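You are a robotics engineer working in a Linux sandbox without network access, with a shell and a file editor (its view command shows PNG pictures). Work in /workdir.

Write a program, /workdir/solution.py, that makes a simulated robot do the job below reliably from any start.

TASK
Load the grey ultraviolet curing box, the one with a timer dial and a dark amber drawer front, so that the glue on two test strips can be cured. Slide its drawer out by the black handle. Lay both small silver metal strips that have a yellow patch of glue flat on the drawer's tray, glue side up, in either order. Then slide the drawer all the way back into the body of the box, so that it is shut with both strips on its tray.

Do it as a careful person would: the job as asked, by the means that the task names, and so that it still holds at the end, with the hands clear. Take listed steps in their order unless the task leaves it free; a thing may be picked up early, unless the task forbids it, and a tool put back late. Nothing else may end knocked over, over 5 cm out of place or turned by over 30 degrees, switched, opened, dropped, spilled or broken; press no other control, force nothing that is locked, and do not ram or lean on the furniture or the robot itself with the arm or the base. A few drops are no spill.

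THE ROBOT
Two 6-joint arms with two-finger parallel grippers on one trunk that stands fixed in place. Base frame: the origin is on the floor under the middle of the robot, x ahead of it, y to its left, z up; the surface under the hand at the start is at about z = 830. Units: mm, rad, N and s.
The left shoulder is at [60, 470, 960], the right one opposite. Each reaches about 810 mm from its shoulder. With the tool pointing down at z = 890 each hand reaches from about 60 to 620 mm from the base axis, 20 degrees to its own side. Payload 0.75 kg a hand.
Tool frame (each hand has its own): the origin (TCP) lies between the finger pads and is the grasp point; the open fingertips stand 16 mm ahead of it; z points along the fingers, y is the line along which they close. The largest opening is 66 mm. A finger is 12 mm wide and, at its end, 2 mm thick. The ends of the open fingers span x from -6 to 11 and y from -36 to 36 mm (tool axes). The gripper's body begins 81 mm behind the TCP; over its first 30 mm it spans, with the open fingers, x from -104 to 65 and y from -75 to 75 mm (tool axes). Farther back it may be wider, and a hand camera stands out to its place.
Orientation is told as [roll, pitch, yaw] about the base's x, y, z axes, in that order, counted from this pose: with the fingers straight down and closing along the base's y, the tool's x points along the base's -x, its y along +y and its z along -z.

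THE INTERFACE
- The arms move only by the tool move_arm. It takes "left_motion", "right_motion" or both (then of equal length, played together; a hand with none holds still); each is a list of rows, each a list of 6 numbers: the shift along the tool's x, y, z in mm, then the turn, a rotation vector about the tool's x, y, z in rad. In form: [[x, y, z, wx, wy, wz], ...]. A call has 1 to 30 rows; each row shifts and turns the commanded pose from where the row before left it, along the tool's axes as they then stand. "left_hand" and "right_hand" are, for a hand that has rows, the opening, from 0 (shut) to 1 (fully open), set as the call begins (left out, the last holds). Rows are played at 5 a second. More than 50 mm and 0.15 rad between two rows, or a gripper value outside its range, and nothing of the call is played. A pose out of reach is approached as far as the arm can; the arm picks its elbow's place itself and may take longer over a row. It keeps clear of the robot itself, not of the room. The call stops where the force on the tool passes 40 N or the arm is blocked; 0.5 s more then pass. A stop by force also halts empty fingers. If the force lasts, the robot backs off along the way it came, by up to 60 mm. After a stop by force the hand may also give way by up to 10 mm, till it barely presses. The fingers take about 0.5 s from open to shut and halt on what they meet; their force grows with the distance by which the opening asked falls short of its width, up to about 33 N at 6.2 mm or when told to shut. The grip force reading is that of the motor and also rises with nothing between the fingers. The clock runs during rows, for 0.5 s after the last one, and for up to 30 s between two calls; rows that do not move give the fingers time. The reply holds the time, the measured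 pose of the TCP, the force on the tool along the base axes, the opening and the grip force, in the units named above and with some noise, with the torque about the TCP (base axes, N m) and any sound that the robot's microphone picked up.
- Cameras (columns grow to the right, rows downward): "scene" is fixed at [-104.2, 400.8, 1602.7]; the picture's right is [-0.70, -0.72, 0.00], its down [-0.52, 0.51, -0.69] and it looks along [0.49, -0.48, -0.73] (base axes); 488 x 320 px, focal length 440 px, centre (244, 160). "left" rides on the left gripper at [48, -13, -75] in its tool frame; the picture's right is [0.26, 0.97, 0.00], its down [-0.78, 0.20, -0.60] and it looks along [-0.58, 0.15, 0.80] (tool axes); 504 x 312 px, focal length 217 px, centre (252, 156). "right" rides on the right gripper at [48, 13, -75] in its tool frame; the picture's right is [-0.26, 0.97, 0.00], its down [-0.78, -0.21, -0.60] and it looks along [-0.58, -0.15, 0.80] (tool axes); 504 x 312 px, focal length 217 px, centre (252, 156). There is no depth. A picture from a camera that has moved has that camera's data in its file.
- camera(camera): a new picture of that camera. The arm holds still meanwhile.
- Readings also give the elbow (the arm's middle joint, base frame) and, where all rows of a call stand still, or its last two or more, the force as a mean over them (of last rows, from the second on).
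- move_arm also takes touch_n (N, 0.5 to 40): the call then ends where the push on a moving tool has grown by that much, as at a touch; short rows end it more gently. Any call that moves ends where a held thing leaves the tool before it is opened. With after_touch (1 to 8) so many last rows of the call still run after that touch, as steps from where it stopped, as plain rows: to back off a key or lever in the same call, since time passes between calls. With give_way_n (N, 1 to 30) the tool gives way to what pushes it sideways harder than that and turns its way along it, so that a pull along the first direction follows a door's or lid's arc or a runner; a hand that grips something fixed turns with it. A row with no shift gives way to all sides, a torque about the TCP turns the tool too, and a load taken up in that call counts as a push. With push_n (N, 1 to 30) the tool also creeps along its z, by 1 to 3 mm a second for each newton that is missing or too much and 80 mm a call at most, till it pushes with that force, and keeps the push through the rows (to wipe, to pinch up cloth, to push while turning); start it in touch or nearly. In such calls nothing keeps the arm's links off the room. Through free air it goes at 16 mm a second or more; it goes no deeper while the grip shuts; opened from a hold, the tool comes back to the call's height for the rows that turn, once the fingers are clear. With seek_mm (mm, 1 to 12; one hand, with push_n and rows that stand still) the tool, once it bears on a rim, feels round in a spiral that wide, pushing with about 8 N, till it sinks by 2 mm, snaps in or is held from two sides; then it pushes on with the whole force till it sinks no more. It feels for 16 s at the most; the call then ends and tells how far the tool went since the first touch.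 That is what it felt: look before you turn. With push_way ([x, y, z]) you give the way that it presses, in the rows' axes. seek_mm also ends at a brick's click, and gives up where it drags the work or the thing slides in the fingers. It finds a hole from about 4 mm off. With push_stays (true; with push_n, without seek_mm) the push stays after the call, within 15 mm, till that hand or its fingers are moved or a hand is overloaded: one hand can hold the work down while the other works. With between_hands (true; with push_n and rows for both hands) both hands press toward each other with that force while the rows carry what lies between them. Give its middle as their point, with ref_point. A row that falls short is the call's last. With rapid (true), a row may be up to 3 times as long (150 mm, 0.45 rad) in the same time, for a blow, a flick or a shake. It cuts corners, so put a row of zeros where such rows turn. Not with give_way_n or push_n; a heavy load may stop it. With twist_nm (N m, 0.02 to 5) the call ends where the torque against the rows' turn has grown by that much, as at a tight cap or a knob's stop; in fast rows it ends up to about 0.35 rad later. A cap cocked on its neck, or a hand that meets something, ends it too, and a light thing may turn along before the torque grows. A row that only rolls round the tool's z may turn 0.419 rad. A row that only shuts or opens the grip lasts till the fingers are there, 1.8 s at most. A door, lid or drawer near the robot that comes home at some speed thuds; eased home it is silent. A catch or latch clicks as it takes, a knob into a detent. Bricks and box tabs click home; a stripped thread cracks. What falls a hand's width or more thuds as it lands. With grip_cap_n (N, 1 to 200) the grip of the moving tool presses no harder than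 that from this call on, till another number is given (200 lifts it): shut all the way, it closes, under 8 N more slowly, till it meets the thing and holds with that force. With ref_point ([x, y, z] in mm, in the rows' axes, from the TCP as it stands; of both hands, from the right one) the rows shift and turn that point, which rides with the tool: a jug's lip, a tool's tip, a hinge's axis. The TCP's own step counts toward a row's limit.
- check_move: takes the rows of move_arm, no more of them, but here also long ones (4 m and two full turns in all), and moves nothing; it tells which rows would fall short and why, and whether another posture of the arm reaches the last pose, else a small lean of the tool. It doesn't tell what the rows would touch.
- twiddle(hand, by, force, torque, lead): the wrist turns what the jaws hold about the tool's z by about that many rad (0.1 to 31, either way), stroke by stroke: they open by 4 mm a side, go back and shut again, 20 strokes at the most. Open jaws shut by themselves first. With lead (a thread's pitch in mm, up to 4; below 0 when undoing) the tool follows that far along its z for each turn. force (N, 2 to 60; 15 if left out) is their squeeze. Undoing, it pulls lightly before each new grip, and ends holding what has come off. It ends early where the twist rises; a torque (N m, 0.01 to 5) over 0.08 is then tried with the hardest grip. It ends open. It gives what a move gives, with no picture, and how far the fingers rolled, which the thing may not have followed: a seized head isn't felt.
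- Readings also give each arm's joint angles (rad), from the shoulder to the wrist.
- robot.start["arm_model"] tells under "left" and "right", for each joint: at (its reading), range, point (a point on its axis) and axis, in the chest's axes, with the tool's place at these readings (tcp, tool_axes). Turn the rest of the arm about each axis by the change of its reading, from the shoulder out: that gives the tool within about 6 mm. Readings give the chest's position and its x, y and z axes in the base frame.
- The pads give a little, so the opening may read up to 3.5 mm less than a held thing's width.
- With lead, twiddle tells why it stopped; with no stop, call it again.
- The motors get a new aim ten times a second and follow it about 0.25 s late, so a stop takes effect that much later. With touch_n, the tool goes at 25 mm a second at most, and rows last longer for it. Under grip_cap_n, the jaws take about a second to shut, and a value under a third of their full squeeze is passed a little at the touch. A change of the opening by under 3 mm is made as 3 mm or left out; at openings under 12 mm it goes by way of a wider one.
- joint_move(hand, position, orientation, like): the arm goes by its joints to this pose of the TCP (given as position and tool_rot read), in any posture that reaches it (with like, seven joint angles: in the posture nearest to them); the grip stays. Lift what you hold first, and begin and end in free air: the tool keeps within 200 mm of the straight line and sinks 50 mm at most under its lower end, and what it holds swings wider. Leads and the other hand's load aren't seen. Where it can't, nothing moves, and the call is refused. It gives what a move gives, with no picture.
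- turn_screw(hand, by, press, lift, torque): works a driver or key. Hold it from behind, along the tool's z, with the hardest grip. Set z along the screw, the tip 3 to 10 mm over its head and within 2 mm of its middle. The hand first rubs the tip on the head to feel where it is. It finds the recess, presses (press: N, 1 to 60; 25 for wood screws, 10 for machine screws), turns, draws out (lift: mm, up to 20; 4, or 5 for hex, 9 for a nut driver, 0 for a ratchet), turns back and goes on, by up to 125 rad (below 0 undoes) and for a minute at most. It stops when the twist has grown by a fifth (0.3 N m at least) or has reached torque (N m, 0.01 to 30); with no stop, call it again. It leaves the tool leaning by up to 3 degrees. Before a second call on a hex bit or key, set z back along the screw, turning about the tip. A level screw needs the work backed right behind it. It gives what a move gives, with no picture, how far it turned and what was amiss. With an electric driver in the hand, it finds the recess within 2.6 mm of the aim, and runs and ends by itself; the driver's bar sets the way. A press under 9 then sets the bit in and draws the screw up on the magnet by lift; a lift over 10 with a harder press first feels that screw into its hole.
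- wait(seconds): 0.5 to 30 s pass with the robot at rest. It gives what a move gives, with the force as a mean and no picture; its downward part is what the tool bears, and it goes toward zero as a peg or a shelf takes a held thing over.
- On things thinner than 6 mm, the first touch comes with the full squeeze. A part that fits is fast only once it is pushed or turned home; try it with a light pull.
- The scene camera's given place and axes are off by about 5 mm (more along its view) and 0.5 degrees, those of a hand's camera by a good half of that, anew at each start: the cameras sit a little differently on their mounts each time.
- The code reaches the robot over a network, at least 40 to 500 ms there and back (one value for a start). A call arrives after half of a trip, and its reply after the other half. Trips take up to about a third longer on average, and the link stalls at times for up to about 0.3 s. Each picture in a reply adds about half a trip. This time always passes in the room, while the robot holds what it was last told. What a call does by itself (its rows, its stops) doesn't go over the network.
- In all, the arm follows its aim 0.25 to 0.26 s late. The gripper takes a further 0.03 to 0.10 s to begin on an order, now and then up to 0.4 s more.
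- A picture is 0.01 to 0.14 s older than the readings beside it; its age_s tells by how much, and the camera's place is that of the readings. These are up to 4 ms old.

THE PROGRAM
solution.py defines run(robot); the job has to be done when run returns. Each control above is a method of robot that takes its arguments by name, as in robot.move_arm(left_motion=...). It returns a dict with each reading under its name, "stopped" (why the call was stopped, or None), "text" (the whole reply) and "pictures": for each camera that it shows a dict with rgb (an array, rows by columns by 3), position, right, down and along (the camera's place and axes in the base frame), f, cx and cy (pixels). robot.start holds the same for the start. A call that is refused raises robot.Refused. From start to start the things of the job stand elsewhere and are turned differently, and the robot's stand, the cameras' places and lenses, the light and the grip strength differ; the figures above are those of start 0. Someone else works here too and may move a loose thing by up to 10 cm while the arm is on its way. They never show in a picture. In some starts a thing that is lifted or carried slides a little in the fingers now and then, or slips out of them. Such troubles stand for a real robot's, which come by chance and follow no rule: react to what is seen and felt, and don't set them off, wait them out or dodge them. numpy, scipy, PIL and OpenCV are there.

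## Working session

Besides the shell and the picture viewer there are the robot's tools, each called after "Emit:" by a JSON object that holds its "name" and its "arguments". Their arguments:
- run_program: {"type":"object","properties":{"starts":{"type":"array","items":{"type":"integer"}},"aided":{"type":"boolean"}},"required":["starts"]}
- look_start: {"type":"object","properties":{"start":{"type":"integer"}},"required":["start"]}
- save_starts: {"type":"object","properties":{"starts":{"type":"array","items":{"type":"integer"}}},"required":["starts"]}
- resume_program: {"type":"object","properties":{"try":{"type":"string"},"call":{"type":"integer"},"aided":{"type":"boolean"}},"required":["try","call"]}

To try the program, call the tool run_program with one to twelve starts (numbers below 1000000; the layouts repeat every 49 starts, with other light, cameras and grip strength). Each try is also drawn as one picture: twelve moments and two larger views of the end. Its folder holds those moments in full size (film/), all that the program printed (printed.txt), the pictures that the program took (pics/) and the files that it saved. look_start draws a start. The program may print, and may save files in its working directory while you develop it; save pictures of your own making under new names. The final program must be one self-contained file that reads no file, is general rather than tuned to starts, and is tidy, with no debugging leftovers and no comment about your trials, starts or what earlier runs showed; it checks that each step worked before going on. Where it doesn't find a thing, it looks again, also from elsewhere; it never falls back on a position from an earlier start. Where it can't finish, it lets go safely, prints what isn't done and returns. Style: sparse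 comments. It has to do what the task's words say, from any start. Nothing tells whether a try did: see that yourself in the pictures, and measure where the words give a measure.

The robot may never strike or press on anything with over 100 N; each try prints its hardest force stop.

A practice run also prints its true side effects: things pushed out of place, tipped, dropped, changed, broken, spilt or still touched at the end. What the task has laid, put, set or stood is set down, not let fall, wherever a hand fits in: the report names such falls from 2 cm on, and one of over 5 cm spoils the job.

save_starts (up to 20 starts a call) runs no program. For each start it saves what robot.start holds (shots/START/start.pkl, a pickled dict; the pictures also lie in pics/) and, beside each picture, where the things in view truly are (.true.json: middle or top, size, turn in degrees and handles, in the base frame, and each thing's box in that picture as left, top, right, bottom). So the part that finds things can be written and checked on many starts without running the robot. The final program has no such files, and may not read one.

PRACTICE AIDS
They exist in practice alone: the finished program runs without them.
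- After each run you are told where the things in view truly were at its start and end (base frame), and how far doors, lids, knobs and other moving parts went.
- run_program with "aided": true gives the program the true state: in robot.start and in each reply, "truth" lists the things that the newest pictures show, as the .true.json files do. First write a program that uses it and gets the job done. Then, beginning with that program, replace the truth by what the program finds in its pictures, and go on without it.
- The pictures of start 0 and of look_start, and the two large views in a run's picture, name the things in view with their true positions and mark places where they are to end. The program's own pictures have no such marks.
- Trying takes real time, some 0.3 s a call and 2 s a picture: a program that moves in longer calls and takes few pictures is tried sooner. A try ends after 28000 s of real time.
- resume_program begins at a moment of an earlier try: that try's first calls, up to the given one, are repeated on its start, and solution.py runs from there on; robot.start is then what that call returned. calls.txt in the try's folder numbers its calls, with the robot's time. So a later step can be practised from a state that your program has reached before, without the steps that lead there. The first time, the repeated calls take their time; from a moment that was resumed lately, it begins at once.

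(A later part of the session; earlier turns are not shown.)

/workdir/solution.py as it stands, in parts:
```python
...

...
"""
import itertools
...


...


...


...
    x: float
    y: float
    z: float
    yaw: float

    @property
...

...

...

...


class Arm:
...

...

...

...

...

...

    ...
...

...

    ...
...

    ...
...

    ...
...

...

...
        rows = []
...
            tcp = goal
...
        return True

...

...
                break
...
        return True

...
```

```bash
cd /workdir; mkdir -p src; cat > src/00_head.py <<'E'
"""Loads the ultraviolet curing box: drawer out, both glued strips onto its tray, drawer in.

The hands' readings are off by several degrees, so each arm is first calibrated against the
box's front panel. A pose is (x, y, z, azimuth, tilt, spin) of the point between the fingertips.
Units are mm and rad.
"""
import itertools
from dataclasses import dataclass

import cv2
import numpy as np
from scipy.ndimage import map_coordinates
from scipy.optimize import least_squares
from scipy.spatial.transform import Rotation

DEG = np.pi / 180
BENCH_Z = 830.0
TIP = np.array([3.7, 0.0, 15.0])
FULL_OPENING = 66.0

# The curing box, from the middle of the shut drawer's handle; x points into the box.
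HANDLE_Z = 890.0
TRAY_Z = 862.0
TRAVEL = 200.0


class Stuck(Exception):
    """The job cannot go on."""


def wrap(angle):
    return (angle + np.pi) % (2 * np.pi) - np.pi


def turn(angle, i, j):
    angle = np.asarray(angle, float)
    m = np.broadcast_to(np.eye(3), angle.shape + (3, 3)).copy()
    m[..., i, i] = m[..., j, j] = np.cos(angle)
    m[..., j, i] = np.sin(angle)
    m[..., i, j] = -np.sin(angle)
    return m


def rot_z(angle):
    return turn(angle, 0, 1)


def rot_y(angle):
    return turn(angle, 2, 0)


def rot_vec(vector):
    return cv2.Rodrigues(np.asarray(vector, float))[0]


def heading(angle):
    return np.array([np.cos(angle), np.sin(angle), 0.0])


def tool_frame(pose):
    """The TCP and the tool's axes at one pose or many."""
    pose = np.asarray(pose, float)
    axes = rot_z(pose[..., 3]) @ rot_y(np.pi - pose[..., 4]) @ rot_z(pose[..., 5])
    return pose[..., :3] - axes @ TIP, axes


def shifted(pose, offset):
    return pose + np.r_[offset, 0, 0, 0]


def raised(pose, height):
    return shifted(pose, [0, 0, height])


def backed_off(pose, distance):
    return shifted(pose, -distance * tool_frame(pose)[1][:, 2])


def span(a, b):
    """How far the hand moves between poses, with turns counted at its rim."""
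    d = np.asarray(b) - np.asarray(a)
    return np.sqrt((d[..., :3] ** 2).sum(-1) + 200 ** 2 * (d[..., 3:] ** 2).sum(-1))


def between(a, b, step):
    count = max(1, int(np.ceil(span(a, b) / step)))
    return a + np.outer(np.arange(1, count + 1) / count, b - a)


@dataclass
class Place:
    """Where a thing stands on a level surface."""
    x: float
    y: float
    z: float
    yaw: float

    @property
    def origin(self):
        return np.array([self.x, self.y, self.z])

    def to_base(self, points):
        return np.asarray(points, float) @ rot_z(self.yaw).T + self.origin

    def to_own(self, points):
        return (np.asarray(points, float) - self.origin) @ rot_z(self.yaw)

    def pose(self, x, y, z, azimuth, tilt, spin=0.0):
        return np.r_[self.to_base([x, y, z]), self.yaw + azimuth, tilt, spin]
E
cat > src/10_arm.py <<'E'


class Arm:
    """One arm's kinematics and calibration, and moves that allow for its joints' friction."""

    JOINTS = [0, 1, 3, 4, 5, 6]
    FRICTION = np.array([0.25, 0.5, 0.3, 0.4, 0.3, 0.15]) * DEG
    LOAD_FRICTION = np.array([0.0, 0.4, 0.2, 0.0, 0.0, 0.0]) * DEG

    def __init__(self, robot, name):
        self.robot, self.name, self.reply = robot, name, robot.start
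        model = robot.start["arm_model"][name]
        chest = np.array(robot.start["chest position"])
        points = np.array(model["point"])[self.JOINTS] + chest
        tcp = np.array(model["tcp"]) + chest
        axes = Rotation.from_matrix(np.array(model["tool_axes"]).T).as_matrix()
        self.shoulder = points[1]
        self.lengths = np.linalg.norm(np.diff([points[1], points[2], points[4], tcp], axis=0), axis=1)

        self.command = self.inverse(tcp, axes)
        own_axes = self.joint_axes(self.command)[0]
        self.signs = np.sign((own_axes * np.array(model["axis"])[self.JOINTS]).sum(1))
        self.zero = self.command - self.signs * np.array(model["at"])[self.JOINTS]
        ranges = np.array(model["range"])[self.JOINTS]
        self.limits = np.sort(ranges * self.signs[:, None] + self.zero[:, None], axis=1)

        picture = robot.start["pictures"][name]
        self.camera_at = (np.array(picture["position"]) - tcp) @ axes
        self.camera_axes = axes.T @ np.array([picture[k] for k in ("right", "down", "along")]).T
        self.outline_shift = np.zeros(3)
        self.mount = np.zeros(6)
        self.offsets = np.zeros(6)
        self.sag = np.zeros(6)

    def links(self, q):
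        """The elbow, the wrist, the TCP and the tool's axes."""
        q = np.moveaxis(np.asarray(q, float), -1, 0)
        upper = rot_z(q[0]) @ rot_y(q[1])
        fore = upper @ rot_y(q[2])
        axes = fore @ rot_z(q[3]) @ rot_y(q[4]) @ rot_z(q[5])
        elbow = self.shoulder + self.lengths[0] * upper[..., 2]
        wrist = elbow + self.lengths[1] * fore[..., 2]
        return elbow, wrist, wrist + self.lengths[2] * axes[..., 2], axes

    def forward(self, q):
        return self.links(q)[2:]

    def inverse(self, tcp, axes):
        """Joint angles with the elbow up; NaN where the wrist is out of reach."""
        a, b, c = self.lengths
        w = tcp - c * axes[..., 2] - self.shoulder
        cosine = ((w ** 2).sum(-1) - a * a - b * b) / (2 * a * b)
        bend = np.arccos(np.where(np.abs(cosine) <= 1, cosine, np.nan))
        waist = np.arctan2(w[..., 1], w[..., 0])
        lean = (np.arctan2(np.hypot(w[..., 0], w[..., 1]), w[..., 2])
                - np.arctan2(b * np.sin(bend), a + b * np.cos(bend)))
        m = np.swapaxes(rot_z(waist) @ rot_y(lean + bend), -1, -2) @ axes
        return np.stack([waist, lean, bend, np.arctan2(m[..., 1, 2], m[..., 0, 2]),
                         np.arccos(np.clip(m[..., 2, 2], -1, 1)),
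                         np.arctan2(m[..., 2, 1], -m[..., 2, 0])], -1)

    def joint_axes(self, q):
        """Each joint's axis and a point on it."""
        elbow, wrist, _, axes = self.links(q)
        side = rot_z(q[0])[:, 1]
        along = (wrist - elbow) / self.lengths[1]
        return (np.array([[0, 0, 1], side, side, along, axes @ rot_z(-q[5])[:, 1], axes[:, 2]]),
                np.array([self.shoulder, self.shoulder, elbow, wrist, wrist, wrist]))

    def solve(self, poses):
        return self.inverse(*tool_frame(poses))

    def comfortable(self, q):
        """Within the joints' ranges, and neither stretched nor at the wrist's singularity."""
        inside = (q > self.limits[:, 0] + 5 * DEG) & (q < self.limits[:, 1] - 5 * DEG)
        return inside.all(-1) & (q[..., 2] > 17 * DEG) & (q[..., 4] > 13 * DEG)

    @property
    def joints(self):
        return self.signs * np.array(self.reply[self.name + "_joint angles"])[self.JOINTS] + self.zero

    @property
    def width(self):
        return self.reply[self.name + "_width"]

    @property
    def tip(self):
        tcp, axes = self.forward(self.joints + self.offsets)
        return tcp + axes @ TIP

    def pose(self, spin=0.0):
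        """The present pose, for a given spin of the hand."""
        axes = self.forward(self.joints + self.offsets)[1] @ rot_z(-spin)
        waist = self.joints[0]
        azimuth = waist + wrap(np.arctan2(-axes[0, 1], axes[1, 1]) - waist)
        return np.r_[self.tip, azimuth, np.arctan2(-axes[2, 0], -axes[2, 2]), spin]

    def dead_band(self, q):
        """How far each joint trails its command."""
        reach = np.hypot(*(self.links(q)[1] - self.shoulder)[:2]) / 300
        return self.FRICTION + self.LOAD_FRICTION * reach

    def play(self, commands, opening=None):
        """Plays joint commands as rows; False if the robot cut them short."""
        rows = []
        tcp, axes = self.forward(self.command)
        for q in commands:
            goal, goal_axes = self.forward(q)
            twist = Rotation.from_matrix(axes.T @ goal_axes).as_rotvec()
            parts = int(max(np.linalg.norm(goal - tcp) / 48, np.linalg.norm(twist) / 0.14)) + 1
            for _ in range(parts):
                rows.append((np.r_[(goal - tcp) @ axes, twist] / parts).tolist())
                axes = axes @ rot_vec(twist / parts)
            tcp = goal
        self.command = np.array(commands[-1])
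        hand = {} if opening is None else {self.name + "_hand": opening / FULL_OPENING}
        for first in range(0, len(rows), 30):
            self.reply = self.robot.move_arm(**{self.name + "_motion": rows[first:first + 30]}, **hand)
            if self.reply["stopped"]:
                self.command = self.joints
                return False
        return True

    def follow(self, poses, opening=None):
        goals = self.solve(poses) - self.offsets
        if np.isnan(goals).any():
            raise Stuck("a pose is out of reach")
        previous = self.joints
        lead = self.command - previous - self.sag
        commands = []
        for q in goals:
            band = self.dead_band(q)
            lead = np.clip(lead + 6 * (q - previous), -band, band)
            commands.append(q + lead + self.sag)
            previous = q
        return self.play(commands, opening)

    def settle(self, pose, tolerance=1.5, tries=5):
        """Corrects what friction left of a move; False if the robot stopped it."""
        goal = self.solve(pose) - self.offsets
        for _ in range(tries):
            error = goal - self.joints
            if np.linalg.norm(self.tip - pose[:3]) < tolerance and np.abs(error[3:]).max() < 0.012:
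                break
            way = np.sign(error)
            lead = self.command - self.joints - self.sag
            pushed = way * np.maximum(way * lead, 0.7 * self.dead_band(goal))
            lead = np.where(np.abs(error) > np.array([1, 1, 1, 3, 3, 6]) * 0.0012, pushed, lead)
            if not self.play([goal + lead + self.sag]):
                return False
        return True

    def grip(self, opening):
        self.play([self.command] * 3, opening)
        return self.width
E
cat > src/20_view.py <<'E'


class View:
    """A picture, its colour maps and where its camera stood."""

    FINGER = np.array([(-4, -3, 17), (12, -3, 17), (-4, 5, 17), (12, 5, 17), (-27, -2, -60),
                       (33, 3, -48), (33, 42, -48), (-27, 42, -64), (33, 42, -64), (33, 3, -64)], float)

    def __init__(self, picture, arm=None):
        self.arm = arm
        self.focal = picture["f"]
        self.centre = np.array([picture["cx"], picture["cy"]]) - 0.5
        self.read_at = np.array(picture["position"], float)
        self.read_axes = np.array([picture[k] for k in ("right", "down", "along")]).T
        self.joints = arm.joints if arm else None
        self.width = arm.width if arm else None
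        self.play = np.zeros(6)
        self.panel = None

        rgb = cv2.GaussianBlur(picture["rgb"].astype(np.float32), (0, 0), 0.7)
        lit = rgb[(rgb.min(2) > 30) & (rgb.max(2) < 245)]
        if len(lit) > 1000:
            rgb /= np.median(lit / lit.mean(1, keepdims=True), axis=0)
        self.rgb = rgb
        red, green, blue = np.moveaxis(rgb, -1, 0)
        total = red + green + blue + 40
        self.maps = {"dark": -0.3 * np.log(total),
                     "yellow": 1.5 * (np.minimum(red, green) - blue) / total,
                     "red": 1.5 * (red - green) / total,
                     "green": 2 * (green - np.maximum(red, blue)) / total}
        self.hidden = self.finger_mask()

    def finger_mask(self):
        mask = np.zeros(self.rgb.shape[:2], np.uint8)
        for side in (-1, 1) if self.arm else ():
            points = (self.FINGER + [0, self.width / 2, 0]) * [1, side, 1]
            eye = self.arm.camera_at + self.arm.outline_shift, self.arm.camera_axes
            cv2.fillConvexPoly(mask, cv2.convexHull(self.project(points, eye).astype(np.int32)), 1)
        return mask

    def camera(self, offsets=None, mount=None):
        """The camera's true place and axes, by the arm's calibration."""
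        if not self.arm:
            return self.read_at, self.read_axes
        offsets = self.arm.offsets + self.play if offsets is None else offsets
        mount = self.arm.mount if mount is None else mount
        tcps, frames = self.arm.forward([self.joints, self.joints + offsets])
        at = (self.read_at - tcps[0]) @ frames[0] + mount[:3]
        return tcps[1] + frames[1] @ at, frames[1] @ rot_vec(mount[3:]) @ frames[0].T @ self.read_axes

    def project(self, points, eye=None):
        at, axes = eye or self.camera()
        seen = (points - at) @ axes
        return seen[..., :2] / np.maximum(seen[..., 2:], 3) * self.focal + self.centre

    def on_level(self, pixels, z, eye=None):
        """Where pixels' rays meet a level plane; NaN if they don't."""
        at, axes = eye or self.camera()
        flat = (np.asarray(pixels, float) - self.centre) / self.focal
        rays = flat @ axes[:, :2].T + axes[:, 2]
        reach = (z - at[2]) / np.where(np.abs(rays[..., 2:]) > 1e-6, rays[..., 2:], 1e-6)
        return at + rays * np.where(reach > 0, reach, np.nan)

    @staticmethod
    def sample(image, pixels, outside=None):
        where = [pixels[..., 1], pixels[..., 0]]
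        if outside is None:
            return map_coordinates(image, where, order=1, mode="nearest")
        return map_coordinates(image, where, order=0, cval=outside)

    def covered(self, pixels):
        return self.sample(self.hidden, pixels, outside=1) > 0

    def blobs(self, colour, level, least=5):
        """The pixels of each patch of a colour, largest first."""
        mask = (self.maps[colour] > level).astype(np.uint8)
        count, labels, stats, _ = cv2.connectedComponentsWithStats(mask)
        order = sorted(range(1, count), key=lambda i: -stats[i, cv2.CC_STAT_AREA])
        return [np.argwhere(labels == i)[:, ::-1] for i in order[:25] if stats[i, cv2.CC_STAT_AREA] >= least]

    def match(self, edges, eye, radius, masked=True, least=0.04):
        """Finds each model edge along its normal: which were found, where, and the normals."""
        pixels = self.project(edges.points, eye)
        along = self.project(edges.points + edges.along, eye) - pixels
        along /= np.linalg.norm(along, axis=1, keepdims=True) + 1e-9
        normals = along[:, ::-1] * [-1, 1]
        inward = self.project(edges.points + edges.inward, eye) - pixels
        normals *= np.sign((normals * inward).sum(1, keepdims=True))
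        steps = np.arange(-radius - 1, radius + 1.01, 0.5)
        lines = pixels[:, None] + normals[:, None] * steps[:, None]
        profile = np.zeros(lines.shape[:2])
        for colour in set(edges.colours):
            own = edges.colours == colour
            for side in (-1, 0, 1):
                profile[own] += self.sample(self.maps[colour], lines[own] + side * along[own, None]) / 3
        rise = profile[:, 4:] - profile[:, :-4]
        if masked:
            covered = self.covered(lines)
            rise[covered[:, 4:] | covered[:, :-4] | self.covered(pixels)[:, None]] = 0
        steps = steps[2:-2]
        best = np.clip(np.argmax(rise * (1 - 0.4 * (steps / radius) ** 2), 1), 1, len(steps) - 2)
        before, peak, after = (rise[np.arange(len(best)), best + k] for k in (-1, 0, 1))
        fine = np.clip(0.5 * (before - after) / np.minimum(before - 2 * peak + after, -1e-6), -1, 1)
        found = peak > least
        hits = pixels + normals * (steps[best] + 0.5 * fine)[:, None]
        return found, hits[found], normals[found]

    def misfit(self, points, match, eye):
        found, hits, normals = match
        return ((self.project(points[found], eye) - hits) * normals).sum(1)


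@dataclass
class Edges:
    """Points on a model's edges, each with its direction, its coloured side and that colour."""
    points: np.ndarray
    along: np.ndarray
    inward: np.ndarray
    colours: np.ndarray

    @classmethod
    def line(cls, a, b, inside, colour, count):
        a, b = np.array(a, float), np.array(b, float)
        points = a + np.outer((np.arange(count) + 1) / (count + 1), b - a)
        along = (b - a) / np.linalg.norm(b - a)
        inward = inside - a - ((inside - a) @ along) * along
        return cls(points, np.tile(along, (count, 1)),
                   np.tile(inward / np.linalg.norm(inward), (count, 1)), np.full(count, colour, object))

    @classmethod
    def join(cls, parts):
        return cls(*(np.concatenate([getattr(p, k) for p in parts])
                     for k in ("points", "along", "inward", "colours")))

    @classmethod
    def polygon(cls, corners, colour, counts):
        corners = np.array(corners, float)
        return cls.join([cls.line(a, b, corners.mean(0), colour, n) for a, b, n in
                         zip(corners, np.roll(corners, -1, 0), itertools.cycle(counts))])

    def placed(self, place):
        axes = rot_z(place.yaw)
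        return Edges(place.to_base(self.points), self.along @ axes.T, self.inward @ axes.T, self.colours)


def robust_fit(residuals, start, scale):
    return least_squares(residuals, start, loss="cauchy", f_scale=scale, x_scale="jac", max_nfev=12).x


def finger_edges(arm, width):
    """The fingers' outline as the hand's camera sees it, in tool axes."""
    near = np.sign(arm.camera_at[1])
    outer, front, back = (8.5, -0.2, 14.7), (15.0, 22.0, -20.0), (-1.0, 0.0, 14.5)
    parts = []
    for side, first, last in ((near, front, (-25.8, 6.7, -57.5)), (-near, (16.7, 4.0, -27.1), (-23.1, 6.2, -44.4))):
        corners = (np.array([first, outer, back, last]) + [0, width / 2, 0]) * [1, side, 1]
        inside = np.array([0.0, side * (width / 2 + 4), -15.0])
        parts += [Edges.line(a, b, inside, "dark", n) for a, b, n in zip(corners, corners[1:], (10, 3, 14))]
    return Edges.join(parts)


def fit_mount(arm, views):
    """How far the camera sits off its place, from where the open fingers appear."""
    edges = finger_edges(arm, views[0].width)

    def eye(shift):
        return arm.camera_at + shift, arm.camera_axes

    def contrast(shift):
        inner, outer = (views[0].project(edges.points + k * edges.inward, eye(shift)) for k in (1.5, -1.5))
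        return sum(np.clip(v.sample(v.maps["dark"], inner) - v.sample(v.maps["dark"], outer), -0.05, 0.1).sum()
                   for v in views)

    grid = itertools.product(range(-8, 9, 2), range(-6, 7, 2), range(-12, 13, 3))
    shift = np.array(max(grid, key=contrast), float)
    for radius in (4, 3, 2):
        matches = [v.match(edges, eye(shift), radius, masked=False, least=0.03) for v in views]
        shift = robust_fit(lambda s: np.concatenate(
            [v.misfit(edges.points, m, eye(s)) for v, m in zip(views, matches)] + [s / 10]), shift, radius / 4)
    return shift
E
cat > src/30_box.py <<'E'


def upright(x, y0, y1, z0, z1):
    return [(x, y0, z0), (x, y1, z0), (x, y1, z1), (x, y0, z1)]


def disc(x, y, z, radius):
    return [(x, y + 1.08 * radius * np.cos(a), z + 1.08 * radius * np.sin(a)) for a in np.arange(8) * np.pi / 4]


START_BUTTON = (34.5, 50.0, 978.0)
POWER_BUTTON = (35.0, 115.0, 978.0)
LABEL = (39.0, -5.0, 1025.0)
PANEL = Edges.join([Edges.polygon(upright(37, 50.5, 129.4, 1012.6, 1037.6), "dark", (10, 4)),
                    Edges.polygon(upright(39, -33.5, 23.5, 1016, 1034), "yellow", (8, 3)),
                    Edges.polygon(upright(35, 106, 124, 969, 987), "red", (2,)),
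                    Edges.polygon(disc(*START_BUTTON, 7.6), "green", (1,)),
                    Edges.polygon(disc(35, -100, 1002, 15), "dark", (1,))])
AMBER = Edges.polygon(upright(29.5, -152.8, 152.8, 846.5, 935.3), "red", (24, 9))
FRONT = Edges.join([PANEL, AMBER])

# Spreads: an arm's joint offsets, their change between postures, and its camera's mount.
OFFSET_SPREAD = np.array([0.4, 0.6, 0.6, 2.5, 2.5, 2.5]) * DEG
PLAY_SPREAD = np.array([0.15, 0.15, 0.15, 0.5, 0.5, 0.5]) * DEG
MOUNT_SPREAD = np.array([0.7, 0.7, 1.5, 0.3 * DEG, 0.3 * DEG, 0.3 * DEG])
PIXEL_SPREAD = 0.8


def lock_on(view, edges, eye, radii=(12, 8, 5, 3, 2)):
    """Moves a camera till the edges fit: the edges' match, how many fit, and that camera."""
    def moved(x):
        return eye[0] + x[:3], rot_vec(x[3:]) @ eye[1]

    x = np.zeros(6)
    for radius in radii:
        match = view.match(edges, moved(x), radius)
        prior = radius / 4 / np.array([10, 10, 10, 0.06, 0.06, 0.06])
        x = robust_fit(lambda v: np.r_[view.misfit(edges.points, match, moved(v)), v * prior], x, radius / 4)
    found, hits, normals = match
    good = np.abs(view.misfit(edges.points, match, moved(x))) < 1
    found[found] = good
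    return (found, hits[good], normals[good]), int(good.sum()), moved(x)


def convincing(view, edges, count, eye):
    visible = (~view.covered(view.project(edges.points, eye))).sum()
    return count >= max(45, 0.7 * visible)


def find_box(view):
    """The box's place from its green button and its label or red button, or None."""
    eye = view.camera()
    marks = {colour: [b.mean(0) for b in view.blobs(colour, level)[:8]]
             for colour, level in (("green", 0.12), ("yellow", 0.15), ("red", 0.3))}
    guesses = []
    for green in marks["green"]:
        for colour, point in (("yellow", LABEL), ("red", POWER_BUTTON)):
            for other in marks[colour]:
                def residuals(x):
                    points = Place(x[0], x[1], 0, x[2]).to_base([START_BUTTON, point])
                    miss = view.project(points, (eye[0], rot_vec(x[3:]) @ eye[1])) - [green, other]
                    return np.r_[miss.ravel() / 1.5, x[2] / 0.2, x[3:] / 0.05]

                ahead = eye[0] + 350 * (eye[1] @ np.r_[(green - view.centre) / view.focal, 1])
                fit = least_squares(residuals, np.r_[ahead[:2], 0, 0, 0, 0], x_scale="jac", max_nfev=30)
                if fit.cost < 12:
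                    guesses.append((fit.cost, fit.x))
    for _, x in sorted(guesses, key=lambda g: g[0])[:6]:
        box = Place(x[0], x[1], 0, x[2])
        edges = FRONT.placed(box)
        match, count, locked = lock_on(view, edges, (eye[0], rot_vec(x[3:]) @ eye[1]), (20, 14, 9, 5, 3, 2))
        if count >= 70 and convincing(view, edges, count, locked):
            view.panel = FRONT.points, match
            return box
    return None


def sight_box(view, box, model=FRONT):
    """Matches the box's front in a picture, for the calibration; True if it is there."""
    edges = model.placed(box)
    at, axes = view.camera()
    for tilt in np.vstack([np.zeros(3), np.eye(3), -np.eye(3)]) * 0.06:
        match, count, locked = lock_on(view, edges, (at, rot_vec(tilt) @ axes))
        if convincing(view, edges, count, locked):
            view.panel = model.points, match
            return True
    return False


def calibrate(box, arms, views):
    """Fits the box's place and both arms' errors to all sightings of the box."""
    views = [v for v in views if v.panel]

    def unpack(x):
        return Place(x[0], x[1], 0, x[2]), x[3:27].reshape(2, 2, 6), x[27:].reshape(-1, 6)

    def residuals(x):
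        place, errors, plays = unpack(x)
        parts = [(plays / PLAY_SPREAD).ravel()]
        for arm, (offsets, mount) in zip(arms, errors):
            parts += [offsets / OFFSET_SPREAD, (mount - np.r_[arm.outline_shift, 0, 0, 0]) / MOUNT_SPREAD]
        for view, play in zip(views, plays):
            offsets, mount = errors[arms.index(view.arm)]
            points, match = view.panel
            parts.append(view.misfit(place.to_base(points), match, view.camera(offsets + play, mount)) / PIXEL_SPREAD)
        return np.concatenate(parts)

    start = np.concatenate([[box.x, box.y, box.yaw]] + [np.r_[a.offsets, a.mount] for a in arms]
                           + [v.play for v in views])
    box, errors, plays = unpack(least_squares(residuals, start, x_scale="jac", max_nfev=10).x)
    for arm, (offsets, mount) in zip(arms, errors):
        arm.offsets, arm.mount = offsets, mount
    for view, play in zip(views, plays):
        view.play = play
    return box
E
cat > exp/dev.py <<'E'


import pickle, time
np.set_printoptions(precision=1, suppress=True, linewidth=190)
class Rec:
    """dev only: records calls"""
    def __init__(s, robot):
        s._r = robot; s.start = robot.start; s.Refused = robot.Refused; s.log = []; s.extra = []
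    def __getattr__(s, name):
        f = getattr(s._r, name)
        def g(**k):
            o = f(**k); s.log.append((name, k, o)); return o
        return g
    def save(s):
        pickle.dump(dict(log=s.log, start=s.start, extra=s.extra), open('data.pkl', 'wb'))
E
cat > exp/e3.py <<'E'
def run(robot):
    r = Rec(robot)
    try: main(r)
    finally: r.save()
def main(r):
    T = {t['name']: t for t in r.start['truth']}
    h = np.array(T['ultraviolet curing box drawer']['handles'][0]); box = Place(h[0], h[1], 0, 0)
    L, R = Arm(r, 'left'), Arm(r, 'right')
    cur = {L: L.pose(), R: R.pose()}
    def go(a, p, shot=True):
        q0 = a.joints
        path = between(cur[a], p, 30)
        if not a.comfortable(a.solve(path)).all(): print('skip', a.name, p); return
        ok = a.follow(path); cur[a] = p
        qs = a.solve(path[-2:]) if len(path) > 1 else np.array([q0, a.solve(p)])
        e1 = a.tip - p[:3]; n = len(r.log)
        r.extra.append(('lag', a.name, a.joints, a.command - a.joints, qs[1] - qs[0], a.joints - q0))
        a.settle(p)
        print(a.name, ok, 'open', e1, 'settled', a.tip - p[:3], len(r.log) - n, np.degrees(a.joints).round())
        if shot:
            r.camera(camera=a.name); r.extra.append(('shot', a.name, len(r.log) - 1, a.reply))
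    def P(x, y, z, az, t, s=0): return box.pose(x, y, z, az * DEG, t * DEG, s * DEG)
    go(R, np.array([280, -250, 1060, 0, 0, 0.]), False)
    go(L, np.array([260, 150, 1080, -20 * DEG, 60 * DEG, 0]))
    for p in [P(-150, 50, 1020, -20, 50), P(-130, 0, 950, 0, 45), P(-100, 150, 1000, -60, 40), P(-150, 100, 1000, -60, 25), P(-120, 0, 970, 0, 60), P(-120, 0, 970, 0, 60, 90), P(-50, 0, 920, 0, 62, 90),P(-150, 0, 1000, 0, 62, 90), P(-150, 100, 1030, 0, 30, 0)]:
        go(L, p)
    go(L, np.array([300, 500, 1080, 0, 0, 0.]), False)
    for p in [P(-200, -330, 1050, 0, 15), P(-200, -200, 1030, 20, 40), P(-170, -120, 980, 25, 45), P(-130, -120, 950, 45, 40), P(-110, -150, 920, 60, 50), P(-150, -150, 950, 75, 35), P(-150, -150, 950, 75, 15), P(-150, -150, 900, 30, 10), P(-150, -150, 900, 15, 30), P(-150, -150, 950, 0, 50), P(-150, -250, 1000, 20, 20)]:
        go(R, p)
    print(R.reply['text'][-300:])
    tcp, axes = R.forward(R.command)
    o = r.joint_move(hand='right', position=(tcp + [0, 0, 10]).tolist(), orientation=Rotation.from_matrix(axes @ np.diag([-1, 1, -1])).as_euler('xyz').tolist())
    print('joint_move', tcp, R.reply['right_position'], R.reply['clock'], o['right_position'], o['clock'], o['stopped'], o['text'][:200])
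    R.reply = o; R.command = R.inverse(tcp + [0, 0, 10], axes)
    for p in [P(-200, -330, 1050, 0, 15), P(-170, -120, 980, 25, 45), P(-200, -330, 1050, 0, 15)]: go(R, p, False)
E
cat src/*.py exp/dev.py exp/e3.py > solution.py; python3 - <<'E'
import sys,pickle; sys.path.insert(0,'/workdir')
from solution import *
class R: start=pickle.load(open('/workdir/shots/0/start.pkl','rb'))
for n in ('left','right'):
    a=Arm(R,n); print(a.lengths,a.signs,np.degrees(a.zero),np.degrees(a.limits).round().tolist(),a.forward(a.joints)[0],R.start[n+'_position'],a.pose(),a.camera_at)
E
```

```text
[305.9 299.9 199.7] [-1.  1.  1. -1.  1. -1.] [ -0.   11.2 -11.2   0.   -0.   -0.1] [[-175.0, 175.0], [-93.0, 81.0], [-9.0, 167.0], [-175.0, 175.0], [-105.0, 126.0], [-175.0, 175.0]] [ 308.7  283.5 1135. ] [308.5, 283.1, 1134.6] [ 304.9  283.5 1120.     0.    -0.     0. ] [ 48.2 -12.6 -75.3]
[305.8 300.  199.8] [1. 1. 1. 1. 1. 1.] [  0.   11.2 -11.2  -0.   -0.    0. ] [[-175.0, 175.0], [-93.0, 81.0], [-9.0, 167.0], [-175.0, 175.0], [-105.0, 126.0], [-175.0, 175.0]] [ 288.1  -29.8 1048.7] [288.5, -30.1, 1049.3] [ 284.3  -29.9 1033.7    0.    -0.     0. ] [ 47.5  12.3 -74.3]
```

```bash
cd /workdir && ls -la . src exp runs tmp | head -120
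```

```text
.:
total 80
drwxr-xr-x  9 agent agent  4096 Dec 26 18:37 .
drwxr-xr-x 22 root  root   4096 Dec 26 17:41 ..
drwxr-xr-x  2 agent agent  4096 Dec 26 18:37 exp
-rw-r--r--  1 agent agent   807 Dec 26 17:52 mont.py
drwxr-xr-x  2 agent agent  4096 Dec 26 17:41 pics
drwxr-xr-x  5 agent agent  4096 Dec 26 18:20 runs
drwxr-xr-x 62 agent agent  4096 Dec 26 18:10 shots
-rw-r--r--  1 agent agent   499 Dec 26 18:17 shots.py
-rw-r--r--  1 agent agent 26646 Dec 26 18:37 solution.py
drwxr-xr-x  2 agent agent  4096 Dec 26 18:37 src
drwxr-xr-x  3 agent agent  4096 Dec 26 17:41 start0
-rw-r--r--  1 agent agent   914 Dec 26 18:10 tab.py
drwxr-xr-x  2 agent agent  4096 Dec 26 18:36 tmp

exp:
total 36
drwxr-xr-x 2 agent agent 4096 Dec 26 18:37 .
drwxr-xr-x 9 agent agent 4096 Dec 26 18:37 ..
-rw-r--r-- 1 agent agent  523 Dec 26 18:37 dev.py
-rw-r--r-- 1 agent agent 2317 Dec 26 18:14 e1.py
-rw-r--r-- 1 agent agent 2053 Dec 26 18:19 e2.py
-rw-r--r-- 1 agent agent 2421 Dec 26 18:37 e3.py
-rw-r--r-- 1 agent agent 1122 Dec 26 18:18 kin.py
-rw-r--r-- 1 agent agent 1987 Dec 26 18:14 lib0.py
-rw-r--r-- 1 agent agent 3848 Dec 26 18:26 vis.py

runs:
total 20
drwxr-xr-x 5 agent agent 4096 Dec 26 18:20 .
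drwxr-xr-x 9 agent agent 4096 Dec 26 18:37 ..
drwxr-xr-x 3 agent agent 4096 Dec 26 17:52 002_start1
drwxr-xr-x 4 agent agent 4096 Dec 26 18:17 005_start0
drwxr-xr-x 4 agent agent 4096 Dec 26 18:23 006_start0

src:
total 40
drwxr-xr-x 2 agent agent 4096 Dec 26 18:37 .
drwxr-xr-x 9 agent agent 4096 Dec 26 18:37 ..
-rw-r--r-- 1 agent agent 2785 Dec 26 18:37 00_head.py
-rw-r--r-- 1 agent agent 7031 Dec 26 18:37 10_arm.py
-rw-r--r-- 1 agent agent 8662 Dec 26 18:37 20_view.py
-rw-r--r-- 1 agent agent 5224 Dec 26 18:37 30_box.py

tmp:
total 15656
drwxr-xr-x 2 agent agent     4096 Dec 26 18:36 .
drwxr-xr-x 9 agent agent     4096 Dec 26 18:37 ..
-rw-r--r-- 1 agent agent     1007 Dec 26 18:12 a1.py
-rw-r--r-- 1 agent agent     1917 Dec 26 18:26 a10.py
-rw-r--r-- 1 agent agent      928 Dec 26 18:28 a11.py
-rw-r--r-- 1 agent agent     3410 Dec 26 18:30 a12.py
-rw-r--r-- 1 agent agent     3968 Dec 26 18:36 a12b.py
-rw-r--r-- 1 agent agent     1583 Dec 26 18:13 a2.py
-rw-r--r-- 1 agent agent      991 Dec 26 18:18 a3.py
-rw-r--r-- 1 agent agent      631 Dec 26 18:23 a4.py
-rw-r--r-- 1 agent agent     1675 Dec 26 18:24 a5.py
-rw-r--r-- 1 agent agent      553 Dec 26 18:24 a6.py
-rw-r--r-- 1 agent agent     1709 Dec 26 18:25 a7.py
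-rw-r--r-- 1 agent agent     2145 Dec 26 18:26 a8.py
-rw-r--r-- 1 agent agent     2011 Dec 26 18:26 a9.py
-rw-r--r-- 1 agent agent 12866729 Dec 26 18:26 fit0.pkl
-rw-r--r-- 1 agent agent     4642 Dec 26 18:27 fit1.pkl
-rw-r--r-- 1 agent agent  1297952 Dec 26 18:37 m.png
-rw-r--r-- 1 agent agent  1792894 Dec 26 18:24 m2.png
```

```bash
cd /workdir && cat src/00_head.py src/10_arm.py
```

```text
"""Loads the ultraviolet curing box: drawer out, both glued strips onto its tray, drawer in.

The hands' readings are off by several degrees, so each arm is first calibrated against the
box's front panel. A pose is (x, y, z, azimuth, tilt, spin) of the point between the fingertips.
Units are mm and rad.
"""
import itertools
from dataclasses import dataclass

import cv2
import numpy as np
from scipy.ndimage import map_coordinates
from scipy.optimize import least_squares
from scipy.spatial.transform import Rotation

DEG = np.pi / 180
BENCH_Z = 830.0
TIP = np.array([3.7, 0.0, 15.0])
FULL_OPENING = 66.0

# The curing box, from the middle of the shut drawer's handle; x points into the box.
HANDLE_Z = 890.0
TRAY_Z = 862.0
TRAVEL = 200.0


class Stuck(Exception):
    """The job cannot go on."""


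def wrap(angle):
    return (angle + np.pi) % (2 * np.pi) - np.pi


def turn(angle, i, j):
    angle = np.asarray(angle, float)
    m = np.broadcast_to(np.eye(3), angle.shape + (3, 3)).copy()
    m[..., i, i] = m[..., j, j] = np.cos(angle)
    m[..., j, i] = np.sin(angle)
    m[..., i, j] = -np.sin(angle)
    return m


def rot_z(angle):
    return turn(angle, 0, 1)


def rot_y(angle):
    return turn(angle, 2, 0)


def rot_vec(vector):
    return cv2.Rodrigues(np.asarray(vector, float))[0]


def heading(angle):
    return np.array([np.cos(angle), np.sin(angle), 0.0])


def tool_frame(pose):
    """The TCP and the tool's axes at one pose or many."""
    pose = np.asarray(pose, float)
    axes = rot_z(pose[..., 3]) @ rot_y(np.pi - pose[..., 4]) @ rot_z(pose[..., 5])
    return pose[..., :3] - axes @ TIP, axes


def shifted(pose, offset):
    return pose + np.r_[offset, 0, 0, 0]


def raised(pose, height):
    return shifted(pose, [0, 0, height])


def backed_off(pose, distance):
    return shifted(pose, -distance * tool_frame(pose)[1][:, 2])


def span(a, b):
    """How far the hand moves between poses, with turns counted at its rim."""
    d = np.asarray(b) - np.asarray(a)
    return np.sqrt((d[..., :3] ** 2).sum(-1) + 200 ** 2 * (d[..., 3:] ** 2).sum(-1))


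def between(a, b, step):
    count = max(1, int(np.ceil(span(a, b) / step)))
    return a + np.outer(np.arange(1, count + 1) / count, b - a)


@dataclass
class Place:
    """Where a thing stands on a level surface."""
    x: float
    y: float
    z: float
    yaw: float

    @property
    def origin(self):
        return np.array([self.x, self.y, self.z])

    def to_base(self, points):
        return np.asarray(points, float) @ rot_z(self.yaw).T + self.origin

    def to_own(self, points):
        return (np.asarray(points, float) - self.origin) @ rot_z(self.yaw)

    def pose(self, x, y, z, azimuth, tilt, spin=0.0):
        return np.r_[self.to_base([x, y, z]), self.yaw + azimuth, tilt, spin]


class Arm:
    """One arm's kinematics and calibration, and moves that allow for its joints' friction."""

    JOINTS = [0, 1, 3, 4, 5, 6]
    FRICTION = np.array([0.25, 0.5, 0.3, 0.4, 0.3, 0.15]) * DEG
    LOAD_FRICTION = np.array([0.0, 0.4, 0.2, 0.0, 0.0, 0.0]) * DEG

    def __init__(self, robot, name):
        self.robot, self.name, self.reply = robot, name, robot.start
        model = robot.start["arm_model"][name]
        chest = np.array(robot.start["chest position"])
        points = np.array(model["point"])[self.JOINTS] + chest
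        tcp = np.array(model["tcp"]) + chest
        axes = Rotation.from_matrix(np.array(model["tool_axes"]).T).as_matrix()
        self.shoulder = points[1]
        self.lengths = np.linalg.norm(np.diff([points[1], points[2], points[4], tcp], axis=0), axis=1)

        self.command = self.inverse(tcp, axes)
        own_axes = self.joint_axes(self.command)[0]
        self.signs = np.sign((own_axes * np.array(model["axis"])[self.JOINTS]).sum(1))
        self.zero = self.command - self.signs * np.array(model["at"])[self.JOINTS]
        ranges = np.array(model["range"])[self.JOINTS]
        self.limits = np.sort(ranges * self.signs[:, None] + self.zero[:, None], axis=1)

        picture = robot.start["pictures"][name]
        self.camera_at = (np.array(picture["position"]) - tcp) @ axes
        self.camera_axes = axes.T @ np.array([picture[k] for k in ("right", "down", "along")]).T
        self.outline_shift = np.zeros(3)
        self.mount = np.zeros(6)
        self.offsets = np.zeros(6)
        self.sag = np.zeros(6)

    def links(self, q):
        """The elbow, the wrist, the TCP and the tool's axes."""
        q = np.moveaxis(np.asarray(q, float), -1, 0)
        upper = rot_z(q[0]) @ rot_y(q[1])
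        fore = upper @ rot_y(q[2])
        axes = fore @ rot_z(q[3]) @ rot_y(q[4]) @ rot_z(q[5])
        elbow = self.shoulder + self.lengths[0] * upper[..., 2]
        wrist = elbow + self.lengths[1] * fore[..., 2]
        return elbow, wrist, wrist + self.lengths[2] * axes[..., 2], axes

    def forward(self, q):
        return self.links(q)[2:]

    def inverse(self, tcp, axes):
        """Joint angles with the elbow up; NaN where the wrist is out of reach."""
        a, b, c = self.lengths
        w = tcp - c * axes[..., 2] - self.shoulder
        cosine = ((w ** 2).sum(-1) - a * a - b * b) / (2 * a * b)
        bend = np.arccos(np.where(np.abs(cosine) <= 1, cosine, np.nan))
        waist = np.arctan2(w[..., 1], w[..., 0])
        lean = (np.arctan2(np.hypot(w[..., 0], w[..., 1]), w[..., 2])
                - np.arctan2(b * np.sin(bend), a + b * np.cos(bend)))
        m = np.swapaxes(rot_z(waist) @ rot_y(lean + bend), -1, -2) @ axes
        return np.stack([waist, lean, bend, np.arctan2(m[..., 1, 2], m[..., 0, 2]),
                         np.arccos(np.clip(m[..., 2, 2], -1, 1)),
                         np.arctan2(m[..., 2, 1], -m[..., 2, 0])], -1)

    def joint_axes(self, q):
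        """Each joint's axis and a point on it."""
        elbow, wrist, _, axes = self.links(q)
        side = rot_z(q[0])[:, 1]
        along = (wrist - elbow) / self.lengths[1]
        return (np.array([[0, 0, 1], side, side, along, axes @ rot_z(-q[5])[:, 1], axes[:, 2]]),
                np.array([self.shoulder, self.shoulder, elbow, wrist, wrist, wrist]))

    def solve(self, poses):
        return self.inverse(*tool_frame(poses))

    def comfortable(self, q):
        """Within the joints' ranges, and neither stretched nor at the wrist's singularity."""
        inside = (q > self.limits[:, 0] + 5 * DEG) & (q < self.limits[:, 1] - 5 * DEG)
        return inside.all(-1) & (q[..., 2] > 17 * DEG) & (q[..., 4] > 13 * DEG)

    @property
    def joints(self):
        return self.signs * np.array(self.reply[self.name + "_joint angles"])[self.JOINTS] + self.zero

    @property
    def width(self):
        return self.reply[self.name + "_width"]

    @property
    def tip(self):
        tcp, axes = self.forward(self.joints + self.offsets)
        return tcp + axes @ TIP

    def pose(self, spin=0.0):
        """The present pose, for a given spin of the hand."""
        axes = self.forward(self.joints + self.offsets)[1] @ rot_z(-spin)
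        waist = self.joints[0]
        azimuth = waist + wrap(np.arctan2(-axes[0, 1], axes[1, 1]) - waist)
        return np.r_[self.tip, azimuth, np.arctan2(-axes[2, 0], -axes[2, 2]), spin]

    def dead_band(self, q):
        """How far each joint trails its command."""
        reach = np.hypot(*(self.links(q)[1] - self.shoulder)[:2]) / 300
        return self.FRICTION + self.LOAD_FRICTION * reach

    def play(self, commands, opening=None):
        """Plays joint commands as rows; False if the robot cut them short."""
        rows = []
        tcp, axes = self.forward(self.command)
        for q in commands:
            goal, goal_axes = self.forward(q)
            twist = Rotation.from_matrix(axes.T @ goal_axes).as_rotvec()
            parts = int(max(np.linalg.norm(goal - tcp) / 48, np.linalg.norm(twist) / 0.14)) + 1
            for _ in range(parts):
                rows.append((np.r_[(goal - tcp) @ axes, twist] / parts).tolist())
                axes = axes @ rot_vec(twist / parts)
            tcp = goal
        self.command = np.array(commands[-1])
        hand = {} if opening is None else {self.name + "_hand": opening / FULL_OPENING}
        for first in range(0, len(rows), 30):
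            self.reply = self.robot.move_arm(**{self.name + "_motion": rows[first:first + 30]}, **hand)
            if self.reply["stopped"]:
                self.command = self.joints
                return False
        return True

    def follow(self, poses, opening=None):
        goals = self.solve(poses) - self.offsets
        if np.isnan(goals).any():
            raise Stuck("a pose is out of reach")
        previous = self.joints
        lead = self.command - previous - self.sag
        commands = []
        for q in goals:
            band = self.dead_band(q)
            lead = np.clip(lead + 6 * (q - previous), -band, band)
            commands.append(q + lead + self.sag)
            previous = q
        return self.play(commands, opening)

    def settle(self, pose, tolerance=1.5, tries=5):
        """Corrects what friction left of a move; False if the robot stopped it."""
        goal = self.solve(pose) - self.offsets
        for _ in range(tries):
            error = goal - self.joints
            if np.linalg.norm(self.tip - pose[:3]) < tolerance and np.abs(error[3:]).max() < 0.012:
                break
            way = np.sign(error)
            lead = self.command - self.joints - self.sag
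            pushed = way * np.maximum(way * lead, 0.7 * self.dead_band(goal))
            lead = np.where(np.abs(error) > np.array([1, 1, 1, 3, 3, 6]) * 0.0012, pushed, lead)
            if not self.play([goal + lead + self.sag]):
                return False
        return True

    def grip(self, opening):
        self.play([self.command] * 3, opening)
        return self.width
```

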